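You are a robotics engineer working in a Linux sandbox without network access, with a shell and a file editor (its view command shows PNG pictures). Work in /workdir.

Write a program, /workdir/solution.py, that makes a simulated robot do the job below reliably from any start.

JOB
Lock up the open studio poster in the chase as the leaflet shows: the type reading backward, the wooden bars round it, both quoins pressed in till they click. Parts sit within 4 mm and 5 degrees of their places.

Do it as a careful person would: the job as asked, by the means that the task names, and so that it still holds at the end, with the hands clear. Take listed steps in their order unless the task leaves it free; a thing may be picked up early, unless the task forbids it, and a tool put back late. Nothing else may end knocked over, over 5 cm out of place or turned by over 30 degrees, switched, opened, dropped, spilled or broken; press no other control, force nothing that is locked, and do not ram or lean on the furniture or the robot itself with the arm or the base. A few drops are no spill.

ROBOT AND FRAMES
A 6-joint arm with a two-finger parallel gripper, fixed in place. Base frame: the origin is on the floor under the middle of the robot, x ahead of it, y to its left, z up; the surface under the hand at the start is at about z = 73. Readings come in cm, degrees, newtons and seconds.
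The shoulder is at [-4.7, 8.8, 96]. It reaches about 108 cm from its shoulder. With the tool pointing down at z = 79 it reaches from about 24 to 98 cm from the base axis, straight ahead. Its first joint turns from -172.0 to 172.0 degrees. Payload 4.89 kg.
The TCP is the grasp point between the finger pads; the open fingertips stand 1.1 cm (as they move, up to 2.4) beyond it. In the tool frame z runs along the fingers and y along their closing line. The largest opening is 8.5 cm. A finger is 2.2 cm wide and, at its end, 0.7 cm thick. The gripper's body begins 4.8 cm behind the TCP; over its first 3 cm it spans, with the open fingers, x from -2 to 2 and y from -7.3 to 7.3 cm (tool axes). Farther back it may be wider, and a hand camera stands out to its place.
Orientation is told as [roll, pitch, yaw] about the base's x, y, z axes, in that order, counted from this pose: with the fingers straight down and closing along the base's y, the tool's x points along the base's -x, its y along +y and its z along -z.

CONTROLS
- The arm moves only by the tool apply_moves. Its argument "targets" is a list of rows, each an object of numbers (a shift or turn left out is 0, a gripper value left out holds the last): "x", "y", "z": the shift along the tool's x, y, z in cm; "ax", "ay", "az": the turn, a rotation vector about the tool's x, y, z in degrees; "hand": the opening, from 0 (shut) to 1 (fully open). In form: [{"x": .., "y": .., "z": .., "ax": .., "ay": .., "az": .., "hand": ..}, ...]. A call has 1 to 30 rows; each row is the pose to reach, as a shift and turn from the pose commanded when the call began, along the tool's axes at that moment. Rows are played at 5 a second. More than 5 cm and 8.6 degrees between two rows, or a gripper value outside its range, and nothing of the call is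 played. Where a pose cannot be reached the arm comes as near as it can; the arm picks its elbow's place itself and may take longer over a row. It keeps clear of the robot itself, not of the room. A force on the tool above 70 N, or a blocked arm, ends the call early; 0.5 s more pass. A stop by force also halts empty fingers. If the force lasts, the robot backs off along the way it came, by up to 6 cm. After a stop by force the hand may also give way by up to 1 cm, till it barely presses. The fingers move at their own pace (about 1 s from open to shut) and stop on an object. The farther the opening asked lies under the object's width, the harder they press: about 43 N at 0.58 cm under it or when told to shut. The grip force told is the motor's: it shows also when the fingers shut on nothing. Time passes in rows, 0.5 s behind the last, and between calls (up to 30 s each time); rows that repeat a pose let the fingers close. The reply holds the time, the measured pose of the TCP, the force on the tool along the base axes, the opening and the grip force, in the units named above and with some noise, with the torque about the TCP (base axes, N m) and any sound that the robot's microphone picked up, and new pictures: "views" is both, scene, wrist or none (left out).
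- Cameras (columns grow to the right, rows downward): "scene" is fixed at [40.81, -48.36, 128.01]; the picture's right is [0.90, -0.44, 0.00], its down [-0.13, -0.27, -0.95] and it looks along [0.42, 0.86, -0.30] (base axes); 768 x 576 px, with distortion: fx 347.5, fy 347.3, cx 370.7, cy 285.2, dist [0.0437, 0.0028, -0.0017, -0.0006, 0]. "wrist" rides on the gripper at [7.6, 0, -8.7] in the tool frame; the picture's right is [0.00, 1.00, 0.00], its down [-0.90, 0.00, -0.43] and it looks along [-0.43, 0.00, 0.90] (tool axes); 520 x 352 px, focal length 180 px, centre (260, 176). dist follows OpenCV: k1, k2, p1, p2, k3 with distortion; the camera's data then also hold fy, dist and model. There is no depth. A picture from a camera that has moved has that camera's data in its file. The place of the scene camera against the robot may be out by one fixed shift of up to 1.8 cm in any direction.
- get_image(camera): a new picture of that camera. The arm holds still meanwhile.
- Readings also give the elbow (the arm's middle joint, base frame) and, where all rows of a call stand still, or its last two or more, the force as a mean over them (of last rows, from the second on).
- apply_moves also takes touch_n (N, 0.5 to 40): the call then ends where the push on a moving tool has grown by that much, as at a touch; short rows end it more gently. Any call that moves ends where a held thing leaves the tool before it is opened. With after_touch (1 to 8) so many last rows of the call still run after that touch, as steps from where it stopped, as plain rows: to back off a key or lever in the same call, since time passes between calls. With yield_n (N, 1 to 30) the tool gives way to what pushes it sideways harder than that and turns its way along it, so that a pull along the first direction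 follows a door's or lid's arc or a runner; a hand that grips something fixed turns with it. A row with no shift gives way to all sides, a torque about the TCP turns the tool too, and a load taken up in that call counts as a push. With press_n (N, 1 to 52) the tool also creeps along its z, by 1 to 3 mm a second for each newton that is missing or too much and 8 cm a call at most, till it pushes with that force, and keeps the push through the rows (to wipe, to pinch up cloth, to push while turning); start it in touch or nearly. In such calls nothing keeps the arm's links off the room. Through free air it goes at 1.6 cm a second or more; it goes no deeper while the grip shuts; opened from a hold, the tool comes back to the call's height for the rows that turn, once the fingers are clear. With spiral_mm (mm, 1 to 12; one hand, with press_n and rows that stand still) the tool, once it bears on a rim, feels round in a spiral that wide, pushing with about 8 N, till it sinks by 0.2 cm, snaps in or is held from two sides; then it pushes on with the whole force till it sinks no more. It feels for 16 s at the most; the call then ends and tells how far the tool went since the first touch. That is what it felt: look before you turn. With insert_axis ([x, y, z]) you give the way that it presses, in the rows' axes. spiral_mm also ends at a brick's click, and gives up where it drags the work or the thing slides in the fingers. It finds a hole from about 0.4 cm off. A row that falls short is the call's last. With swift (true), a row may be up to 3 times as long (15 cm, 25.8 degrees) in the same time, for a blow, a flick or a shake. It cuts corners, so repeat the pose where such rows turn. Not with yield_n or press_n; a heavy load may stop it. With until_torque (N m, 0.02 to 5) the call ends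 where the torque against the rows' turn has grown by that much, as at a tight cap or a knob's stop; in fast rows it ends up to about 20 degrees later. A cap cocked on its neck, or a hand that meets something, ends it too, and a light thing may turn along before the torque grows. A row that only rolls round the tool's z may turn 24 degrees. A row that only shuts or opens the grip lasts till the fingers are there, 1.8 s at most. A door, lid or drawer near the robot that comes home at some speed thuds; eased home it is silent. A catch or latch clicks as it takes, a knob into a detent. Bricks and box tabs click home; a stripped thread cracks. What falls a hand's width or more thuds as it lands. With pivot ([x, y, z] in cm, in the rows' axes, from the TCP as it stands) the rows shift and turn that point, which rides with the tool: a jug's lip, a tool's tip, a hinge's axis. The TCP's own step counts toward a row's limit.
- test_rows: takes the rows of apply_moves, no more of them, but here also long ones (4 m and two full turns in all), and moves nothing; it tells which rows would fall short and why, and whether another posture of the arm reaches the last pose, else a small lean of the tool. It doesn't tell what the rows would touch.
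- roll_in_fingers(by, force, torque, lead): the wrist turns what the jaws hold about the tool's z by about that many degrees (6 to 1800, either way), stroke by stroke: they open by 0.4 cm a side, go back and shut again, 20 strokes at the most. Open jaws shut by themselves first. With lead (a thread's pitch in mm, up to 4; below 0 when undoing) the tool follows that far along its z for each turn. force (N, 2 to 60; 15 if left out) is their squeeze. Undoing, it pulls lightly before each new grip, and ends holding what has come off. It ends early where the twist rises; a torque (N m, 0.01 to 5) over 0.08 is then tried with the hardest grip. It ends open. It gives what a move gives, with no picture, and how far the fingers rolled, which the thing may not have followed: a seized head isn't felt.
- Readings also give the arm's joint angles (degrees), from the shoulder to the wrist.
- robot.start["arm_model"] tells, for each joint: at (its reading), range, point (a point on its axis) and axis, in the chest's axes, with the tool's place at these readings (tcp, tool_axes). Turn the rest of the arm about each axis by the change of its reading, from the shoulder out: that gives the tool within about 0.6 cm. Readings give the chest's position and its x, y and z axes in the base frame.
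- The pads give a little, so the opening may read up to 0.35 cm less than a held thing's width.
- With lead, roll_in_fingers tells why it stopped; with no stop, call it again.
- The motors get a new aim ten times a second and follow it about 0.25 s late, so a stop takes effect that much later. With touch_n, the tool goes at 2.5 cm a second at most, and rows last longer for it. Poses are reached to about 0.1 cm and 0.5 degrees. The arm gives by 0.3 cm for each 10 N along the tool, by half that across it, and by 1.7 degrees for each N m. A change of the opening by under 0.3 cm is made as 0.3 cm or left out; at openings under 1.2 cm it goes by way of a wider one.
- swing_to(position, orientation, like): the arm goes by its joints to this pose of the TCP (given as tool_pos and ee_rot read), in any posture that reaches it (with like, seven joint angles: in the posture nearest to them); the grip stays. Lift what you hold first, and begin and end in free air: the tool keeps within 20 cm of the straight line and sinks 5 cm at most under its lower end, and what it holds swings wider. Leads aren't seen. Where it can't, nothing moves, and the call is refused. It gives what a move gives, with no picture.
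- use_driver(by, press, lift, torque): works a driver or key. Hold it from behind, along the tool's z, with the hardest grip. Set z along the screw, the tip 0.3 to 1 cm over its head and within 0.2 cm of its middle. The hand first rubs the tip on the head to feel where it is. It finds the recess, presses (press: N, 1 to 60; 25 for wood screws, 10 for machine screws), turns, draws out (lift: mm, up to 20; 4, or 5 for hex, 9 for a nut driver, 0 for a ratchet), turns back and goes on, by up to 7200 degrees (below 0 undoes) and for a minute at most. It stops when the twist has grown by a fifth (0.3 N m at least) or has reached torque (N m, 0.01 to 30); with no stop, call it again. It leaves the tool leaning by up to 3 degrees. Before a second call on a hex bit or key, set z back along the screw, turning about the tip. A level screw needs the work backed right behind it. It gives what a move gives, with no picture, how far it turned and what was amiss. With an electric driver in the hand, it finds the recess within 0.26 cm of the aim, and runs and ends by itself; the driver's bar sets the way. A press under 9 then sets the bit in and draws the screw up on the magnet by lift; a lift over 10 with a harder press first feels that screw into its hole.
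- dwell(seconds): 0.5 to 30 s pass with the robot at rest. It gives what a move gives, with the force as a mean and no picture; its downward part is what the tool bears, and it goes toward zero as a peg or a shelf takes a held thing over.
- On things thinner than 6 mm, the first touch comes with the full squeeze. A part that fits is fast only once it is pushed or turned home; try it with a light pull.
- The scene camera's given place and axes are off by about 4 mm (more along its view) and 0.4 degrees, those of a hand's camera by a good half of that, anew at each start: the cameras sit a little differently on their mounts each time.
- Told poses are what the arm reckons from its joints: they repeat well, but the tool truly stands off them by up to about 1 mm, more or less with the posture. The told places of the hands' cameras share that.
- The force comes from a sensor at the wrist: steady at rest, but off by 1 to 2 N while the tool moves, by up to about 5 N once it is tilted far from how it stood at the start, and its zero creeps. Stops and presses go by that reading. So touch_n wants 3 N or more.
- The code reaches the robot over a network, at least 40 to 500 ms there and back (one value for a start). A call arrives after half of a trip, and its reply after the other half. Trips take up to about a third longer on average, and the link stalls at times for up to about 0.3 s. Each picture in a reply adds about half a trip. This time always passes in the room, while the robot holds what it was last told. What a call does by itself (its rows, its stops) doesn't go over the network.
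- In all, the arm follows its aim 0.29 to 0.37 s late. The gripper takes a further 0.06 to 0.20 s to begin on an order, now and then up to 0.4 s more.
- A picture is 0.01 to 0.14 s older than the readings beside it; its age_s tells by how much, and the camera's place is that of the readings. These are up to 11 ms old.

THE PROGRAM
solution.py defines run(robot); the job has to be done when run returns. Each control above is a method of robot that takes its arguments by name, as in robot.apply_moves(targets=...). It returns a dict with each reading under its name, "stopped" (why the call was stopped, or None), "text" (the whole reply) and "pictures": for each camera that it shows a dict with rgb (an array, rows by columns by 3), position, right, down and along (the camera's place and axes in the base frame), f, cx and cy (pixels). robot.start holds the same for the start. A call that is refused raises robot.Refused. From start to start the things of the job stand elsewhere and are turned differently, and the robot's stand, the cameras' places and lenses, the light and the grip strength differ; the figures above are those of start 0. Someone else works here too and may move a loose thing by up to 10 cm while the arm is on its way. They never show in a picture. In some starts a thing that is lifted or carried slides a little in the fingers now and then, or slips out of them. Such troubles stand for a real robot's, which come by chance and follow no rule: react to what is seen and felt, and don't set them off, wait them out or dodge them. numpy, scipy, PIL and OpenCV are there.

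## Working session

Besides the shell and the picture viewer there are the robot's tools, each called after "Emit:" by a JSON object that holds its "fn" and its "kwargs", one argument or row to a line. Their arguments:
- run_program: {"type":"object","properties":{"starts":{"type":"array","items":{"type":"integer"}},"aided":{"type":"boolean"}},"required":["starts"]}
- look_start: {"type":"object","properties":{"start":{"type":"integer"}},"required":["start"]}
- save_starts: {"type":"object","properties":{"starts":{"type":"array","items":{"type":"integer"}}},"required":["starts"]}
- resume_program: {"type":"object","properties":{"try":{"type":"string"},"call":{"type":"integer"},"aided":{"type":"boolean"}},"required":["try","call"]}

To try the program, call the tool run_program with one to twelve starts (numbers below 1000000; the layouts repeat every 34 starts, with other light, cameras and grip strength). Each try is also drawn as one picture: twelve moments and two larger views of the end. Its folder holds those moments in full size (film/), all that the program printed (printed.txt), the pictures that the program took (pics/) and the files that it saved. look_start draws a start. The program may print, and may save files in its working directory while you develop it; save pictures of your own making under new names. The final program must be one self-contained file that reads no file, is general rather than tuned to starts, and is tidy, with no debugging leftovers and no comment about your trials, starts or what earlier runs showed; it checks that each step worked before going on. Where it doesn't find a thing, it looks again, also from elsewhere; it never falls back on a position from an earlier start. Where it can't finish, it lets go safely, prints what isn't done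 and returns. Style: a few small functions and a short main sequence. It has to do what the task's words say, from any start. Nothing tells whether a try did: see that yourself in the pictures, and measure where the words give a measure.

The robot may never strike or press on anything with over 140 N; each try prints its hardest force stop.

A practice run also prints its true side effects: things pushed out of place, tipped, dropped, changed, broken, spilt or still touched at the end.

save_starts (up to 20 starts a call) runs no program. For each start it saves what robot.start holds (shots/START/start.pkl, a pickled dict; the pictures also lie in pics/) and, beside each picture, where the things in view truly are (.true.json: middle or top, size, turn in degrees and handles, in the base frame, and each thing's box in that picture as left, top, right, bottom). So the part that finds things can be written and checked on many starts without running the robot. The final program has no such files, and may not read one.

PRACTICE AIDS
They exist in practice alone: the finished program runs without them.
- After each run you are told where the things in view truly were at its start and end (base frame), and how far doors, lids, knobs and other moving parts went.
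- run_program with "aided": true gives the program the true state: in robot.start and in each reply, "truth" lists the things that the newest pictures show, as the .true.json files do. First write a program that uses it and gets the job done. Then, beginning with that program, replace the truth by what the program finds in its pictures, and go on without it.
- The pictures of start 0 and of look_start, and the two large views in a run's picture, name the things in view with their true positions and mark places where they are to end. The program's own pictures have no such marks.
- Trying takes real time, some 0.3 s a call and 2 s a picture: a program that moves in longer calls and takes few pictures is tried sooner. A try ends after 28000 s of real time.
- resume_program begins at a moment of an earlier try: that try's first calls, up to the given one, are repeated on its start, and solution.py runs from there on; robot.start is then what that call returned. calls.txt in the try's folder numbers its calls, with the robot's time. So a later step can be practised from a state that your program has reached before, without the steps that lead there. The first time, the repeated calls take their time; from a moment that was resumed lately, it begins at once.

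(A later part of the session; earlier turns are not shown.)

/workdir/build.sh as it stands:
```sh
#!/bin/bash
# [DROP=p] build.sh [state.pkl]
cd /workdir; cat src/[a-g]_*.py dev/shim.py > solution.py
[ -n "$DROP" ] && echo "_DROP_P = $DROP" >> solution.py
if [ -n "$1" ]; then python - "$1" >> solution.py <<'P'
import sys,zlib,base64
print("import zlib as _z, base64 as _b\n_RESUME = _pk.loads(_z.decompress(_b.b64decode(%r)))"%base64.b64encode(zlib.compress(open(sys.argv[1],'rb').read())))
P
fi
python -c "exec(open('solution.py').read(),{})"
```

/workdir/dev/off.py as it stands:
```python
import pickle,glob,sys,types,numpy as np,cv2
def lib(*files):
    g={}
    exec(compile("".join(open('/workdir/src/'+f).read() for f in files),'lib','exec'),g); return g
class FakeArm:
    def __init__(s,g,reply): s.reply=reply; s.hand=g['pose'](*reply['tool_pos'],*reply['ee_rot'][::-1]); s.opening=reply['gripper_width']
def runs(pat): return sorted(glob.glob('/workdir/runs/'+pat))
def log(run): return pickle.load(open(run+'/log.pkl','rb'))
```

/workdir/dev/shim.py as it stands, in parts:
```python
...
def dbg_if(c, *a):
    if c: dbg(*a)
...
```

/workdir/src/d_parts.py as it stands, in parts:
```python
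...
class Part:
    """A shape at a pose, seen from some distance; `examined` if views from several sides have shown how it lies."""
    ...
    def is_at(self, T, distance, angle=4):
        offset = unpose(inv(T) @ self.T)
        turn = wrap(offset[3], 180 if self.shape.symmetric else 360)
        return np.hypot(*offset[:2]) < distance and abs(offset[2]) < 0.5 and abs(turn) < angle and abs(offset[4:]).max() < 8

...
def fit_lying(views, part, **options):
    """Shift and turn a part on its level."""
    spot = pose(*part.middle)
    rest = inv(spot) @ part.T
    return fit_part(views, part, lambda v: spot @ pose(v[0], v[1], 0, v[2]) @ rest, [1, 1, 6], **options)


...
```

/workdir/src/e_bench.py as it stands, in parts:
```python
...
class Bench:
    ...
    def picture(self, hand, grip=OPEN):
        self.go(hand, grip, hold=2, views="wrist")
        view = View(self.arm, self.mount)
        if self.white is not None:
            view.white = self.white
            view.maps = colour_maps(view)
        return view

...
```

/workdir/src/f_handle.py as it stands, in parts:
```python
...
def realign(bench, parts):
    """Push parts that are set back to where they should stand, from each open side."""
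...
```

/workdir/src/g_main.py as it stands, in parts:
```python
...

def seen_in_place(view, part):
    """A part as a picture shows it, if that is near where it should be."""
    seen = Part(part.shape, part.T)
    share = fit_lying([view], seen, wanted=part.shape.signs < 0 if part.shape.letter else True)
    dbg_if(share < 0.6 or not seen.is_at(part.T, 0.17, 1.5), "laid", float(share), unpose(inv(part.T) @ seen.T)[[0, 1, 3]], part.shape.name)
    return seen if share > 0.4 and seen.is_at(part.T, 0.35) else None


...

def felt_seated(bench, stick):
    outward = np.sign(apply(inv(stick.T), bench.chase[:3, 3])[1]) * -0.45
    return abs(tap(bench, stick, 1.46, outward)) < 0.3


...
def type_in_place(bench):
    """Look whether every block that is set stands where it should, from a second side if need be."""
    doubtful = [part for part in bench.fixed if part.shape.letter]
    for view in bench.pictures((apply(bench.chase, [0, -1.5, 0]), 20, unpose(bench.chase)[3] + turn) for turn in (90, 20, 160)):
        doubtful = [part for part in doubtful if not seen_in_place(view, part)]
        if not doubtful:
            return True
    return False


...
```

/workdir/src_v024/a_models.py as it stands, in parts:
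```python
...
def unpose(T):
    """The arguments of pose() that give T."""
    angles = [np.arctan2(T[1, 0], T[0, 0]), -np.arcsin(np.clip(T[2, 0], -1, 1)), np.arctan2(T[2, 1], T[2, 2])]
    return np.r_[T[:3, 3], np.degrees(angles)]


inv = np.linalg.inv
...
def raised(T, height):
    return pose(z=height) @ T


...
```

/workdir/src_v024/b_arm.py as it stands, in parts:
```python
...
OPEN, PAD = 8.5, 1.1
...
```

```bash
cd /workdir && python - <<'P'
def cut(f,a,b,new):
    s=open(f).read(); i=s.index(a); j=s.index(b,i); open(f,'w').write(s[:i]+new+s[j:])
f='src/g_main.py'
cut(f,'def seen_in_place','def felt_seated','''def sighting(view, part):
    """A part as a picture shows it near its place, and the share of its outline that was found there."""
    seen = Part(part.shape, part.T)
    share = fit_lying([view], seen, wanted=part.shape.signs < 0 if part.shape.letter else True)
    dbg_if(share < 0.5 or not seen.is_at(part.T, 0.22, 2.5), "laid", float(share), unpose(inv(part.T) @ seen.T)[[0, 1, 3]], part.shape.name)
    return seen, share


def seen_seated(bench, part):
    """Look at a part just laid, and push it back if it stands out into the room of a later one."""
    seen, share = sighting(bench.picture(raised(bench.arm.aim, 3), OPEN), part)
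    seated = share > 0.4 and seen.is_at(part.T, 0.35)
    if seated and np.linalg.norm(seen.corners - part.corners, axis=1).max() > 0.2:
        realign(bench, [part])
    return seated


''')
cut(f,'''        doubtful = [part for part in doubtful if''','''        if not doubtful:''','''        for part in list(doubtful):
            seen, share = sighting(view, part)
            if share > 0.4 and seen.is_at(part.T, 0.35):
                doubtful.remove(part)
            elif share > 0.85:
                return False
''')
P
./build.sh; cp -r src src_v026
```

```text
(no output)
```

Emit:
{"fn": "run_program", "kwargs": {
  "starts": [68,69,70,71,72,73,74,75,76,77,78,79]
}}

```text
start 68: the program ran to its end; ended at 813 s after 354 calls; force stops 0; side effects: none; picture: runs/027_start68/film.png
truly, at the start (base frame, cm): long furniture bar middle [64.2, 7.0, 73.8], turned 127.0 degrees; star type block middle [34.6, 39.1, 74.2], turned -41.0 degrees; letter o type block middle [36.3, 59.8, 74.2], turned -94.0 degrees; letter p type block middle [60.4, 52.7, 74.2], turned 162.0 degrees; letter e type block middle [46.6, 22.1, 74.2], turned -69.0 degrees; letter n type block middle [32.4, 84.6, 74.2], turned 41.0 degrees; star type block middle [38.7, 74.8, 74.2], turned -29.0 degrees; thin reglet middle [75.4, 23.3, 73.8], turned -143.0 degrees; letter s type block middle [49.1, 57.5, 74.2], turned 32.0 degrees; letter t type block middle [33.4, 51.3, 74.2], turned 110.0 degrees; letter u type block middle [20.5, 59.9, 74.2], turned -88.0 degrees; letter d type block middle [32.5, 69.9, 74.2], turned 32.0 degrees; letter i type block middle [51.1, 16.7, 74.2], turned 84.0 degrees; letter o type block middle [50.2, 66.9, 74.2], turned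 -154.0 degrees; long furniture bar middle [82.8, 20.8, 73.8], turned 47.0 degrees; side stick middle [87.8, 18.1, 73.8], turned 40.0 degrees
truly, at the end (base frame, cm): long furniture bar middle [62.1, 40.4, 74.4], turned 135.0 degrees; star type block middle [53.4, 44.2, 74.8], turned -45.0 degrees; letter o type block middle [49.4, 39.4, 74.8], turned 135.0 degrees; letter p type block middle [60.8, 36.8, 74.8], turned -45.0 degrees; letter e type block middle [58.7, 38.9, 74.8], turned -45.0 degrees; letter n type block middle [56.1, 41.5, 74.8], turned -45.0 degrees; star type block middle [66.0, 31.6, 74.8], turned -45.0 degrees; thin reglet middle [57.5, 35.7, 74.4], turned 135.0 degrees; letter s type block middle [61.4, 27.4, 74.8], turned -45.0 degrees; letter t type block middle [59.0, 29.9, 74.8], turned -45.0 degrees; letter u type block middle [56.3, 32.5, 74.8], turned -45.0 degrees; letter d type block middle [53.6, 35.2, 74.8], turned -45.0 degrees; letter i type block middle [51.5, 37.3, 74.8], turned -45.0 degrees; letter o type block middle [63.4, 34.2, 74.8], turned 135.0 degrees; long furniture bar middle [52.8, 31.1, 74.4], turned -45.0 degrees; side stick middle [48.9, 43.0, 74.4], turned 45.0 degrees
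The forme is locked up.
cpu 26

start 69: the program ran to its end; ended at 970 s after 389 calls; force stops 0; side effects: none; picture: runs/027_start69/film.png
truly, at the start (base frame, cm): long furniture bar middle [64.6, 43.7, 73.8], turned 53.0 degrees; star type block middle [30.4, 84.5, 74.2], turned 120.0 degrees; letter o type block middle [34.6, 79.3, 74.2], turned 153.0 degrees; letter p type block middle [17.0, 72.6, 74.2], turned -62.0 degrees; letter e type block middle [31.0, 45.0, 74.2], turned 101.0 degrees; letter n type block middle [56.6, 66.2, 74.2], turned 136.0 degrees; star type block middle [29.8, 72.9, 74.2], turned 57.0 degrees; thin reglet middle [65.6, 37.6, 73.8], turned 45.0 degrees; letter s type block middle [18.9, 62.8, 74.2], turned 109.0 degrees; letter t type block middle [3.2, 73.1, 74.2], turned 61.0 degrees; letter u type block middle [32.6, 97.7, 74.2], turned -60.0 degrees; letter d type block middle [22.2, 82.3, 74.2], turned 133.0 degrees; letter i type block middle [37.4, 68.6, 74.2], turned 136.0 degrees; letter o type block middle [40.5, 94.1, 74.2], turned -36.0 degrees; long furniture bar middle [70.1, 35.1, 73.8], turned 54.0 degrees; side stick middle [84.1, 31.2, 73.8], turned 108.0 degrees
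truly, at the end (base frame, cm): long furniture bar middle [42.2, 48.7, 74.4], turned -45.0 degrees; star type block middle [55.3, 49.3, 74.8], turned -45.0 degrees; letter o type block middle [52.8, 51.9, 74.8], turned 135.0 degrees; letter p type block middle [50.2, 54.5, 74.8], turned -45.0 degrees; letter e type block middle [48.1, 56.6, 74.8], turned -45.0 degrees; letter n type block middle [45.4, 59.2, 74.8], turned 135.0 degrees; star type block middle [42.8, 61.9, 74.8], turned -45.0 degrees; thin reglet middle [46.9, 53.4, 74.4], turned -45.0 degrees; letter s type block middle [50.8, 45.1, 74.8], turned -45.0 degrees; letter t type block middle [48.4, 47.5, 74.8], turned -45.0 degrees; letter u type block middle [45.7, 50.1, 74.8], turned -45.0 degrees; letter d type block middle [43.0, 52.9, 74.8], turned -45.0 degrees; letter i type block middle [40.9, 55.0, 74.8], turned -45.0 degrees; letter o type block middle [38.8, 57.1, 74.8], turned 135.0 degrees; long furniture bar middle [51.5, 58.1, 74.4], turned -45.0 degrees; side stick middle [38.3, 60.7, 74.4], turned -135.0 degrees
The forme is locked up.
cpu 30

start 70: the program ran to its end; ended at 995 s after 412 calls; force stops 0; side effects: none; picture: runs/027_start70/film.png
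truly, at the start (base frame, cm): long furniture bar middle [54.3, 57.9, 73.8], turned -40.0 degrees; star type block middle [24.6, 89.4, 74.2], turned -32.0 degrees; letter o type block middle [23.4, 58.6, 74.2], turned 70.0 degrees; letter p type block middle [16.1, 64.4, 74.2], turned -70.0 degrees; letter e type block middle [3.8, 79.6, 74.2], turned 133.0 degrees; letter n type block middle [23.8, 76.7, 74.2], turned -28.0 degrees; star type block middle [17.9, 72.3, 74.2], turned -115.0 degrees; thin reglet middle [53.2, 33.2, 73.8], turned -146.0 degrees; letter s type block middle [31.5, 66.8, 74.2], turned 16.0 degrees; letter t type block middle [28.2, 40.5, 74.2], turned -66.0 degrees; letter u type block middle [16.3, 52.0, 74.2], turned 159.0 degrees; letter d type block middle [5.5, 66.2, 74.2], turned -115.0 degrees; letter i type block middle [40.7, 29.8, 74.2], turned -15.0 degrees; letter o type block middle [45.2, 78.7, 74.2], turned 15.0 degrees; long furniture bar middle [64.1, 28.5, 73.8], turned 43.0 degrees; side stick middle [81.9, 24.9, 73.8], turned 129.0 degrees
truly, at the end (base frame, cm): long furniture bar middle [38.7, 45.2, 74.4], turned -45.0 degrees; star type block middle [51.8, 45.7, 74.8], turned 135.0 degrees; letter o type block middle [49.3, 48.3, 74.8], turned -45.0 degrees; letter p type block middle [46.7, 50.9, 74.8], turned -45.0 degrees; letter e type block middle [44.6, 53.0, 74.8], turned -45.0 degrees; letter n type block middle [41.9, 55.7, 74.8], turned 135.0 degrees; star type block middle [39.3, 58.3, 74.8], turned 135.0 degrees; thin reglet middle [43.3, 49.9, 74.4], turned 135.0 degrees; letter s type block middle [47.3, 41.5, 74.8], turned -45.0 degrees; letter t type block middle [44.8, 44.0, 74.8], turned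 -45.0 degrees; letter u type block middle [42.2, 46.6, 74.8], turned -45.0 degrees; letter d type block middle [39.5, 49.4, 74.8], turned -45.0 degrees; letter i type block middle [37.4, 51.4, 74.8], turned -45.0 degrees; letter o type block middle [35.3, 53.5, 74.8], turned -45.0 degrees; long furniture bar middle [48.0, 54.5, 74.4], turned -45.0 degrees; side stick middle [34.8, 57.2, 74.4], turned -135.0 degrees
The forme is locked up.
cpu 37

start 71: the program ran to its end; ended at 1033 s after 505 calls; force stops 0; side effects: none; picture: runs/027_start71/film.png
truly, at the start (base frame, cm): long furniture bar middle [59.8, 17.7, 73.8], turned 114.0 degrees; star type block middle [45.8, 71.7, 74.2], turned 42.0 degrees; letter o type block middle [25.3, 51.3, 74.2], turned 134.0 degrees; letter p type block middle [22.6, 85.0, 74.2], turned -32.0 degrees; letter e type block middle [41.2, 36.9, 74.2], turned 127.0 degrees; letter n type block middle [31.6, 58.2, 74.2], turned -129.0 degrees; star type block middle [40.4, 69.7, 74.2], turned -139.0 degrees; thin reglet middle [68.5, 39.8, 73.8], turned 26.0 degrees; letter s type block middle [59.5, 62.5, 74.2], turned 45.0 degrees; letter t type block middle [15.7, 74.7, 74.2], turned -121.0 degrees; letter u type block middle [22.2, 66.0, 74.2], turned -23.0 degrees; letter d type block middle [14.2, 62.4, 74.2], turned -1.0 degrees; letter i type block middle [34.3, 76.1, 74.2], turned -137.0 degrees; letter o type block middle [39.5, 85.7, 74.2], turned -5.0 degrees; long furniture bar middle [77.5, 34.8, 73.8], turned 41.0 degrees; side stick middle [78.4, 24.4, 73.8], turned 59.0 degrees
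truly, at the end (base frame, cm): long furniture bar middle [55.2, 54.4, 74.4], turned 135.0 degrees; star type block middle [46.3, 58.1, 74.8], turned -45.0 degrees; letter o type block middle [57.8, 46.6, 74.8], turned -48.0 degrees; letter p type block middle [55.2, 49.3, 74.8], turned -50.0 degrees; letter e type block middle [53.0, 51.5, 74.8], turned -51.0 degrees; letter n type block middle [49.4, 55.0, 74.8], turned 135.0 degrees; star type block middle [64.8, 31.6, 74.2], turned -45.0 degrees; thin reglet middle [68.5, 39.8, 73.8], turned 26.0 degrees; letter s type block middle [59.5, 62.5, 74.2], turned 45.0 degrees; letter t type block middle [15.7, 74.7, 74.2], turned -121.0 degrees; letter u type block middle [22.2, 66.0, 74.2], turned -23.0 degrees; letter d type block middle [14.2, 62.4, 74.2], turned -1.0 degrees; letter i type block middle [34.3, 76.1, 74.2], turned -137.0 degrees; letter o type block middle [39.5, 85.7, 74.2], turned -5.0 degrees; long furniture bar middle [77.5, 34.8, 73.8], turned 41.0 degrees; side stick middle [78.4, 24.4, 73.8], turned 59.0 degrees
Stopped: the star could not be put in. Not done: set upper line, set reglet, set lower line, set bottom bar, set sticks, set quoins, check forme
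cpu 22

start 72: the program ran to its end; ended at 910 s after 403 calls; force stops 0; side effects: none; picture: runs/027_start72/film.png
truly, at the start (base frame, cm): long furniture bar middle [70.5, 57.0, 73.8], turned 127.0 degrees; star type block middle [53.5, 74.5, 74.2], turned 21.0 degrees; letter o type block middle [30.3, 69.2, 74.2], turned -29.0 degrees; letter p type block middle [25.2, 76.5, 74.2], turned -10.0 degrees; letter e type block middle [48.7, 82.8, 74.2], turned 114.0 degrees; letter n type block middle [36.4, 86.4, 74.2], turned 112.0 degrees; star type block middle [40.8, 77.2, 74.2], turned 50.0 degrees; thin reglet middle [81.1, 41.3, 73.8], turned -150.0 degrees; letter s type block middle [36.6, 64.4, 74.2], turned -121.0 degrees; letter t type block middle [33.3, 53.6, 74.2], turned 130.0 degrees; letter u type block middle [26.1, 59.4, 74.2], turned 144.0 degrees; letter d type block middle [33.2, 95.1, 74.2], turned 134.0 degrees; letter i type block middle [50.6, 35.3, 74.2], turned 92.0 degrees; letter o type block middle [61.1, 69.5, 74.2], turned 38.0 degrees; long furniture bar middle [84.1, 32.8, 73.8], turned 46.0 degrees; side stick middle [85.3, 13.1, 73.8], turned 59.0 degrees
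truly, at the end (base frame, cm): long furniture bar middle [52.8, 45.2, 74.4], turned 135.0 degrees; star type block middle [53.4, 58.4, 74.8], turned -45.0 degrees; letter o type block middle [49.4, 53.6, 74.8], turned -45.0 degrees; letter p type block middle [60.8, 50.9, 74.8], turned -45.0 degrees; letter e type block middle [58.7, 53.1, 74.8], turned -45.0 degrees; letter n type block middle [56.1, 55.7, 74.8], turned -45.0 degrees; star type block middle [66.0, 45.8, 74.8], turned -45.0 degrees; thin reglet middle [57.5, 49.9, 74.4], turned 135.0 degrees; letter s type block middle [61.4, 41.5, 74.8], turned 135.0 degrees; letter t type block middle [59.0, 44.0, 74.8], turned -45.0 degrees; letter u type block middle [56.3, 46.6, 74.8], turned -45.0 degrees; letter d type block middle [53.6, 49.4, 74.8], turned -45.0 degrees; letter i type block middle [51.5, 51.4, 74.8], turned -45.0 degrees; letter o type block middle [63.4, 48.3, 74.8], turned -45.0 degrees; long furniture bar middle [62.1, 54.6, 74.4], turned -45.0 degrees; side stick middle [48.9, 57.2, 74.4], turned 45.0 degrees
The forme is locked up.
cpu 29

start 73: the program ran to its end; ended at 852 s after 360 calls; force stops 0; side effects: none; picture: runs/027_start73/film.png
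truly, at the start (base frame, cm): long furniture bar middle [66.8, 33.2, 73.8], turned 56.0 degrees; star type block middle [18.1, 60.7, 74.2], turned 74.0 degrees; letter o type block middle [33.4, 52.3, 74.2], turned 123.0 degrees; letter p type block middle [34.9, 82.1, 74.2], turned 150.0 degrees; letter e type block middle [35.8, 61.4, 74.2], turned 127.0 degrees; letter n type block middle [17.8, 86.4, 74.2], turned -159.0 degrees; star type block middle [13.3, 66.2, 74.2], turned -56.0 degrees; thin reglet middle [64.1, 52.4, 73.8], turned -47.0 degrees; letter s type block middle [29.8, 68.5, 74.2], turned 129.0 degrees; letter t type block middle [41.4, 74.8, 74.2], turned -153.0 degrees; letter u type block middle [40.1, 38.2, 74.2], turned -55.0 degrees; letter d type block middle [26.3, 56.5, 74.2], turned 61.0 degrees; letter i type block middle [48.5, 67.7, 74.2], turned 118.0 degrees; letter o type block middle [7.9, 73.8, 74.2], turned 81.0 degrees; long furniture bar middle [81.8, 31.2, 73.8], turned -129.0 degrees; side stick middle [75.9, 49.0, 73.8], turned -48.0 degrees
truly, at the end (base frame, cm): long furniture bar middle [49.3, 41.6, 74.4], turned -45.0 degrees; star type block middle [49.8, 54.8, 74.8], turned -45.0 degrees; letter o type block middle [59.9, 44.8, 74.8], turned -45.0 degrees; letter p type block middle [57.3, 47.4, 74.8], turned -45.0 degrees; letter e type block middle [55.1, 49.5, 74.8], turned -45.0 degrees; letter n type block middle [52.5, 52.1, 74.8], turned 135.0 degrees; star type block middle [62.4, 42.2, 74.8], turned 135.0 degrees; thin reglet middle [53.9, 46.3, 74.4], turned -45.0 degrees; letter s type block middle [57.9, 38.0, 74.8], turned -45.0 degrees; letter t type block middle [55.4, 40.5, 74.8], turned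 -45.0 degrees; letter u type block middle [52.8, 43.1, 74.8], turned -45.0 degrees; letter d type block middle [50.0, 45.8, 74.8], turned -45.0 degrees; letter i type block middle [48.0, 47.9, 74.8], turned -45.0 degrees; letter o type block middle [45.9, 50.0, 74.8], turned -45.0 degrees; long furniture bar middle [58.6, 51.0, 74.4], turned 135.0 degrees; side stick middle [45.3, 53.6, 74.4], turned 45.0 degrees
The forme is locked up.
cpu 26

start 74: the program ran to its end; ended at 931 s after 383 calls; force stops 0; side effects: none; picture: runs/027_start74/film.png
truly, at the start (base frame, cm): long furniture bar middle [70.5, 41.7, 73.8], turned 41.0 degrees; star type block middle [34.8, 76.3, 74.2], turned -90.0 degrees; letter o type block middle [28.8, 61.9, 74.2], turned 101.0 degrees; letter p type block middle [19.0, 68.0, 74.2], turned 88.0 degrees; letter e type block middle [30.0, 47.3, 74.2], turned 116.0 degrees; letter n type block middle [52.5, 69.1, 74.2], turned 9.0 degrees; star type block middle [16.9, 59.9, 74.2], turned -128.0 degrees; thin reglet middle [46.8, 32.9, 73.8], turned -42.0 degrees; letter s type block middle [40.0, 87.0, 74.2], turned 105.0 degrees; letter t type block middle [24.9, 81.6, 74.2], turned -160.0 degrees; letter u type block middle [69.6, 54.3, 74.2], turned -29.0 degrees; letter d type block middle [24.4, 52.9, 74.2], turned -80.0 degrees; letter i type block middle [42.1, 68.4, 74.2], turned 44.0 degrees; letter o type block middle [48.5, 82.9, 74.2], turned 56.0 degrees; long furniture bar middle [76.6, 37.6, 73.8], turned 37.0 degrees; side stick middle [79.9, 31.3, 73.8], turned -121.0 degrees
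truly, at the end (base frame, cm): long furniture bar middle [45.8, 45.2, 74.4], turned -45.0 degrees; star type block middle [46.3, 58.3, 74.8], turned 135.0 degrees; letter o type block middle [56.4, 48.3, 74.8], turned -45.0 degrees; letter p type block middle [53.8, 50.9, 74.8], turned -45.0 degrees; letter e type block middle [51.6, 53.0, 74.8], turned -45.0 degrees; letter n type block middle [49.0, 55.6, 74.8], turned -45.0 degrees; star type block middle [58.9, 45.7, 74.8], turned 135.0 degrees; thin reglet middle [50.4, 49.9, 74.4], turned -45.0 degrees; letter s type block middle [54.4, 41.5, 74.8], turned 135.0 degrees; letter t type block middle [51.9, 44.0, 74.8], turned -45.0 degrees; letter u type block middle [49.3, 46.6, 74.8], turned -45.0 degrees; letter d type block middle [46.5, 49.4, 74.8], turned -45.0 degrees; letter i type block middle [44.5, 51.4, 74.8], turned -45.0 degrees; letter o type block middle [42.3, 53.6, 74.8], turned 135.0 degrees; long furniture bar middle [55.1, 54.5, 74.4], turned -45.0 degrees; side stick middle [41.8, 57.2, 74.4], turned -135.0 degrees
The forme is locked up.
cpu 31

start 75: the program ran to its end; ended at 835 s after 360 calls; force stops 0; side effects: none; picture: runs/027_start75/film.png
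truly, at the start (base frame, cm): long furniture bar middle [66.6, 32.0, 73.8], turned 36.0 degrees; star type block middle [24.6, 87.6, 74.2], turned 99.0 degrees; letter o type block middle [19.9, 74.1, 74.2], turned 31.0 degrees; letter p type block middle [13.2, 61.4, 74.2], turned 64.0 degrees; letter e type block middle [42.1, 35.3, 74.2], turned 134.0 degrees; letter n type block middle [37.6, 63.1, 74.2], turned 145.0 degrees; star type block middle [19.7, 54.1, 74.2], turned -66.0 degrees; thin reglet middle [82.8, 31.9, 73.8], turned -134.0 degrees; letter s type block middle [44.7, 78.4, 74.2], turned -19.0 degrees; letter t type block middle [14.5, 69.5, 74.2], turned 16.0 degrees; letter u type block middle [49.7, 72.6, 74.2], turned -28.0 degrees; letter d type block middle [32.6, 74.3, 74.2], turned -86.0 degrees; letter i type block middle [33.5, 56.8, 74.2], turned -131.0 degrees; letter o type block middle [22.5, 61.4, 74.2], turned 35.0 degrees; long furniture bar middle [85.2, 9.8, 73.8], turned 59.0 degrees; side stick middle [82.9, 23.6, 73.8], turned 46.0 degrees
truly, at the end (base frame, cm): long furniture bar middle [49.3, 41.6, 74.4], turned -45.0 degrees; star type block middle [62.5, 42.2, 74.8], turned -45.0 degrees; letter o type block middle [59.9, 44.8, 74.8], turned -45.0 degrees; letter p type block middle [57.3, 47.4, 74.8], turned -45.0 degrees; letter e type block middle [55.2, 49.5, 74.8], turned -45.0 degrees; letter n type block middle [52.6, 52.1, 74.8], turned 135.0 degrees; star type block middle [49.9, 54.8, 74.8], turned 135.0 degrees; thin reglet middle [53.9, 46.3, 74.4], turned 135.0 degrees; letter s type block middle [57.9, 38.0, 74.8], turned -45.0 degrees; letter t type block middle [55.4, 40.5, 74.8], turned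 -45.0 degrees; letter u type block middle [52.8, 43.1, 74.8], turned -45.0 degrees; letter d type block middle [50.1, 45.8, 74.8], turned -45.0 degrees; letter i type block middle [48.0, 47.9, 74.8], turned 135.0 degrees; letter o type block middle [45.9, 50.0, 74.8], turned -45.0 degrees; long furniture bar middle [58.6, 51.0, 74.4], turned -45.0 degrees; side stick middle [45.4, 53.6, 74.4], turned 45.0 degrees
The forme is locked up.
cpu 27

start 76: the program ran to its end; ended at 1149 s after 519 calls; force stops 0; side effects: none; picture: runs/027_start76/film.png
truly, at the start (base frame, cm): long furniture bar middle [70.4, 26.7, 73.8], turned 47.0 degrees; star type block middle [58.7, 79.5, 74.2], turned -77.0 degrees; letter o type block middle [38.3, 51.4, 74.2], turned 157.0 degrees; letter p type block middle [15.4, 73.9, 74.2], turned 52.0 degrees; letter e type block middle [29.7, 51.0, 74.2], turned -134.0 degrees; letter n type block middle [48.8, 88.2, 74.2], turned -39.0 degrees; star type block middle [46.6, 79.6, 74.2], turned -82.0 degrees; thin reglet middle [82.7, 31.8, 73.8], turned 40.0 degrees; letter s type block middle [26.7, 62.9, 74.2], turned -149.0 degrees; letter t type block middle [41.8, 67.7, 74.2], turned -20.0 degrees; letter u type block middle [53.9, 65.1, 74.2], turned 38.0 degrees; letter d type block middle [28.8, 83.5, 74.2], turned 36.0 degrees; letter i type block middle [36.8, 76.0, 74.2], turned -67.0 degrees; letter o type block middle [31.9, 92.2, 74.2], turned 43.0 degrees; long furniture bar middle [83.6, 26.1, 73.8], turned 46.0 degrees; side stick middle [85.1, 21.5, 73.8], turned 46.0 degrees
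truly, at the end (base frame, cm): long furniture bar middle [56.3, 41.7, 74.4], turned -45.0 degrees; star type block middle [69.5, 42.3, 74.8], turned 135.0 degrees; letter o type block middle [66.9, 44.8, 74.8], turned 135.0 degrees; letter p type block middle [64.3, 47.4, 74.8], turned -45.0 degrees; letter e type block middle [62.2, 49.6, 74.8], turned -45.0 degrees; letter n type block middle [59.6, 52.2, 74.8], turned 135.0 degrees; star type block middle [56.9, 54.9, 74.8], turned 135.0 degrees; thin reglet middle [61.0, 46.4, 74.4], turned -45.0 degrees; letter s type block middle [64.9, 38.0, 74.8], turned 135.0 degrees; letter t type block middle [62.5, 40.5, 74.8], turned -45.0 degrees; letter u type block middle [59.9, 43.1, 74.8], turned -45.0 degrees; letter d type block middle [57.1, 45.9, 74.8], turned -45.0 degrees; letter i type block middle [55.0, 47.9, 74.8], turned 135.0 degrees; letter o type block middle [52.9, 50.0, 74.8], turned 135.0 degrees; long furniture bar middle [65.7, 51.0, 74.4], turned -45.0 degrees; side stick middle [52.4, 53.6, 74.4], turned 45.0 degrees
The forme is locked up.
cpu 27

start 77: the program ran to its end; ended at 993 s after 405 calls; force stops 0; side effects: none; picture: runs/027_start77/film.png
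truly, at the start (base frame, cm): long furniture bar middle [72.1, 30.2, 73.8], turned 40.0 degrees; star type block middle [45.4, 85.4, 74.2], turned -170.0 degrees; letter o type block middle [30.2, 54.0, 74.2], turned 120.0 degrees; letter p type block middle [50.2, 90.6, 74.2], turned -35.0 degrees; letter e type block middle [46.2, 37.8, 74.2], turned -119.0 degrees; letter n type block middle [36.9, 77.4, 74.2], turned 70.0 degrees; star type block middle [49.6, 74.8, 74.2], turned -22.0 degrees; thin reglet middle [72.4, 54.6, 73.8], turned 147.0 degrees; letter s type block middle [38.1, 51.5, 74.2], turned 134.0 degrees; letter t type block middle [29.3, 68.7, 74.2], turned 75.0 degrees; letter u type block middle [39.3, 43.2, 74.2], turned -161.0 degrees; letter d type block middle [35.1, 61.1, 74.2], turned 38.0 degrees; letter i type block middle [17.6, 66.3, 74.2], turned 51.0 degrees; letter o type block middle [24.8, 82.2, 74.2], turned -169.0 degrees; long furniture bar middle [86.7, 33.7, 73.8], turned 42.0 degrees; side stick middle [94.7, 9.0, 73.8], turned -160.0 degrees
truly, at the end (base frame, cm): long furniture bar middle [65.7, 51.0, 74.4], turned -45.0 degrees; star type block middle [69.5, 42.2, 74.8], turned -45.0 degrees; letter o type block middle [67.0, 44.8, 74.8], turned -45.0 degrees; letter p type block middle [64.4, 47.4, 74.8], turned -45.0 degrees; letter e type block middle [62.2, 49.5, 74.8], turned -45.0 degrees; letter n type block middle [59.6, 52.1, 74.8], turned -45.0 degrees; star type block middle [56.9, 54.8, 74.8], turned -45.0 degrees; thin reglet middle [61.0, 46.3, 74.4], turned 135.0 degrees; letter s type block middle [65.0, 38.0, 74.8], turned -45.0 degrees; letter t type block middle [62.5, 40.4, 74.8], turned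 -45.0 degrees; letter u type block middle [59.9, 43.1, 74.8], turned -45.0 degrees; letter d type block middle [57.1, 45.8, 74.8], turned -45.0 degrees; letter i type block middle [55.1, 47.9, 74.8], turned -45.0 degrees; letter o type block middle [53.0, 50.0, 74.8], turned 135.0 degrees; long furniture bar middle [56.4, 41.6, 74.4], turned -45.0 degrees; side stick middle [68.4, 37.7, 74.4], turned -135.0 degrees
The forme is locked up.
cpu 30

start 78: the program ran to its end; ended at 871 s after 382 calls; force stops 0; side effects: none; picture: runs/027_start78/film.png
truly, at the start (base frame, cm): long furniture bar middle [65.2, 56.7, 73.8], turned -56.0 degrees; star type block middle [37.3, 76.8, 74.2], turned 54.0 degrees; letter o type block middle [44.3, 71.0, 74.2], turned 110.0 degrees; letter p type block middle [37.0, 85.8, 74.2], turned -142.0 degrees; letter e type block middle [45.9, 28.0, 74.2], turned 109.0 degrees; letter n type block middle [16.6, 69.1, 74.2], turned 38.0 degrees; star type block middle [26.2, 56.2, 74.2], turned 55.0 degrees; thin reglet middle [70.8, 37.4, 73.8], turned -136.0 degrees; letter s type block middle [27.0, 93.6, 74.2], turned 111.0 degrees; letter t type block middle [15.4, 82.7, 74.2], turned 57.0 degrees; letter u type block middle [53.8, 67.4, 74.2], turned -158.0 degrees; letter d type block middle [31.8, 64.4, 74.2], turned 24.0 degrees; letter i type block middle [6.0, 78.3, 74.2], turned -166.0 degrees; letter o type block middle [28.9, 47.9, 74.2], turned -45.0 degrees; long furniture bar middle [74.4, 31.7, 73.8], turned 45.0 degrees; side stick middle [68.0, 16.3, 73.8], turned 41.0 degrees
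truly, at the end (base frame, cm): long furniture bar middle [45.8, 45.2, 74.4], turned 135.0 degrees; star type block middle [46.3, 58.4, 74.8], turned -45.0 degrees; letter o type block middle [56.3, 48.3, 74.8], turned -45.0 degrees; letter p type block middle [53.7, 50.9, 74.8], turned -45.0 degrees; letter e type block middle [51.6, 53.1, 74.8], turned -45.0 degrees; letter n type block middle [49.0, 55.7, 74.8], turned -45.0 degrees; star type block middle [58.9, 45.8, 74.8], turned -45.0 degrees; thin reglet middle [50.4, 49.9, 74.4], turned 135.0 degrees; letter s type block middle [54.4, 41.5, 74.8], turned 135.0 degrees; letter t type block middle [51.9, 44.0, 74.8], turned -45.0 degrees; letter u type block middle [49.3, 46.6, 74.8], turned -45.0 degrees; letter d type block middle [46.5, 49.4, 74.8], turned -45.0 degrees; letter i type block middle [44.4, 51.4, 74.8], turned 135.0 degrees; letter o type block middle [42.3, 53.6, 74.8], turned 135.0 degrees; long furniture bar middle [55.1, 54.6, 74.4], turned -45.0 degrees; side stick middle [41.8, 57.2, 74.4], turned 45.0 degrees
The forme is locked up.
cpu 28

start 79: the program ran to its end; ended at 907 s after 400 calls; force stops 0; side effects: none; picture: runs/027_start79/film.png
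truly, at the start (base frame, cm): long furniture bar middle [72.3, 32.0, 73.8], turned 56.0 degrees; star type block middle [24.8, 56.8, 74.2], turned -78.0 degrees; letter o type block middle [42.2, 58.8, 74.2], turned 74.0 degrees; letter p type block middle [49.7, 65.4, 74.2], turned -74.0 degrees; letter e type block middle [45.7, 36.2, 74.2], turned 50.0 degrees; letter n type block middle [59.4, 76.2, 74.2], turned 152.0 degrees; star type block middle [33.4, 53.2, 74.2], turned 156.0 degrees; thin reglet middle [86.0, 4.4, 73.8], turned 120.0 degrees; letter s type block middle [60.3, 88.5, 74.2], turned -83.0 degrees; letter t type block middle [33.8, 90.3, 74.2], turned 150.0 degrees; letter u type block middle [29.6, 73.2, 74.2], turned -21.0 degrees; letter d type block middle [40.0, 69.0, 74.2], turned 82.0 degrees; letter i type block middle [19.5, 70.7, 74.2], turned -9.0 degrees; letter o type block middle [23.9, 65.8, 74.2], turned 49.0 degrees; long furniture bar middle [86.7, 24.6, 73.8], turned 44.0 degrees; side stick middle [77.8, 24.0, 73.8], turned -130.0 degrees
truly, at the end (base frame, cm): long furniture bar middle [56.4, 41.6, 74.4], turned -45.0 degrees; star type block middle [69.5, 42.2, 74.8], turned 135.0 degrees; letter o type block middle [67.0, 44.8, 74.8], turned -45.0 degrees; letter p type block middle [64.4, 47.4, 74.8], turned -45.0 degrees; letter e type block middle [62.2, 49.5, 74.8], turned -45.0 degrees; letter n type block middle [59.6, 52.1, 74.8], turned -45.0 degrees; star type block middle [56.9, 54.8, 74.8], turned 135.0 degrees; thin reglet middle [61.0, 46.3, 74.4], turned 135.0 degrees; letter s type block middle [65.0, 38.0, 74.8], turned -45.0 degrees; letter t type block middle [62.5, 40.5, 74.8], turned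 -45.0 degrees; letter u type block middle [59.9, 43.1, 74.8], turned -45.0 degrees; letter d type block middle [57.1, 45.8, 74.8], turned -45.0 degrees; letter i type block middle [55.1, 47.9, 74.8], turned -45.0 degrees; letter o type block middle [53.0, 50.0, 74.8], turned -45.0 degrees; long furniture bar middle [65.7, 51.0, 74.4], turned -45.0 degrees; side stick middle [52.4, 53.6, 74.4], turned -135.0 degrees
The forme is locked up.
cpu 28
```

```bash
cd /workdir && python dev/rep.py runs/027_* | grep -v "NOTE roll\|NOTE pressing" | cut -c1-130
```

```text
== runs/027_start68 355 calls The forme is locked up. | cpu 26
== runs/027_start69 390 calls The forme is locked up. | cpu 30
[155] TROUBLE the fingers met something on their way to the letter I 
[190] survey 8 [S T U fur quo quo sid sid] 
== runs/027_start70 413 calls The forme is locked up. | cpu 37
[83] slip letter O 
[94] slip letter O 
[222] TROUBLE the fingers missed the letter S 
[307] slip side stick 
[389] slip quoin fit 
== runs/027_start71 506 calls Stopped: the star could not be put in. Not done: set upper line, set reglet, set lower line, set bot
[52] survey 17 [D E I N O O P S T U fur quo quo r reg sid sid] 
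[71] survey 16 [D E I O O P S T U fur quo quo r reg sid sid] 
[110] slip star fit 
[115] examine star [[-2.1 5.0 2.4 17.5 5.9 -15.3]] 
[133] lay 0.39 True [ 0.02 -0.05 2.43 0.09 0.1 -0.1 <star fit>
[149] lay 0.39 True [ 0.03 0.16 2.39 -0.01 0.1 -0. <star fit>
[149] TROUBLE the star does not go into its place stopped in row 7: the force on the tool changed by as much a 
[156] NOTE realign 7 
[225] TROUBLE the star does not go into its place stopped in row 6: the force on the tool changed by as much a 
[232] NOTE realign 7 
[301] TROUBLE the star does not go into its place stopped in row 7: the force on the tool changed by as much a 
[308] NOTE realign 7 
[377] TROUBLE the star does not go into its place stopped in row 6: the force on the tool changed by as much a 
[384] NOTE realign 7 
[453] TROUBLE the star does not go into its place stopped in row 6: the force on the tool changed by as much a 
[460] NOTE realign 7 
== runs/027_start72 404 calls The forme is locked up. | cpu 29
[26] TROUBLE the fingers met something on their way to the furniture bar 
== runs/027_start73 361 calls The forme is locked up. | cpu 26
[88] NOTE realign 1 
== runs/027_start74 384 calls The forme is locked up. | cpu 31
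[201] slip letter S 
[286] slip side stick 
== runs/027_start75 361 calls The forme is locked up. | cpu 27
[72] hold 0.51 [ 0.01 -0. 0.18] 0.52 [-0.01 -0.02 0.03] 4.99 <letter P>
[231] slip side stick 
== runs/027_start76 520 calls The forme is locked up. | cpu 27
[190] hold 0.5 [-0.04 0.01 0.39] 0.52 [ 0. -0.12 0.15] 5.0 <letter D>
[195] laid 0.63 [ 0.01 0.05 -2.74] letter D 
[264] hold 0.29 [ 0.01 0.02 -0.12] 0.24 [ 0.01 -0.05 -0.07] 1.6 <side stick>
[264] TROUBLE the side stick has shifted in the fingers 
[270] NOTE realign 16 
[387] TROUBLE the side stick has shifted in the fingers 
[393] NOTE realign 17 
== runs/027_start77 406 calls The forme is locked up. | cpu 30
[94] TROUBLE the fingers missed the letter O 
[195] NOTE realign 1 
== runs/027_start78 383 calls The forme is locked up. | cpu 28
[70] TROUBLE the fingers met something on their way to the letter P 
[162] NOTE realign 1 
== runs/027_start79 401 calls The forme is locked up. | cpu 28
[339] lay 0.03 True [ 0.03 -0.02 1.44 -0.24 -0.2 -0.1 <quoin fit>
```

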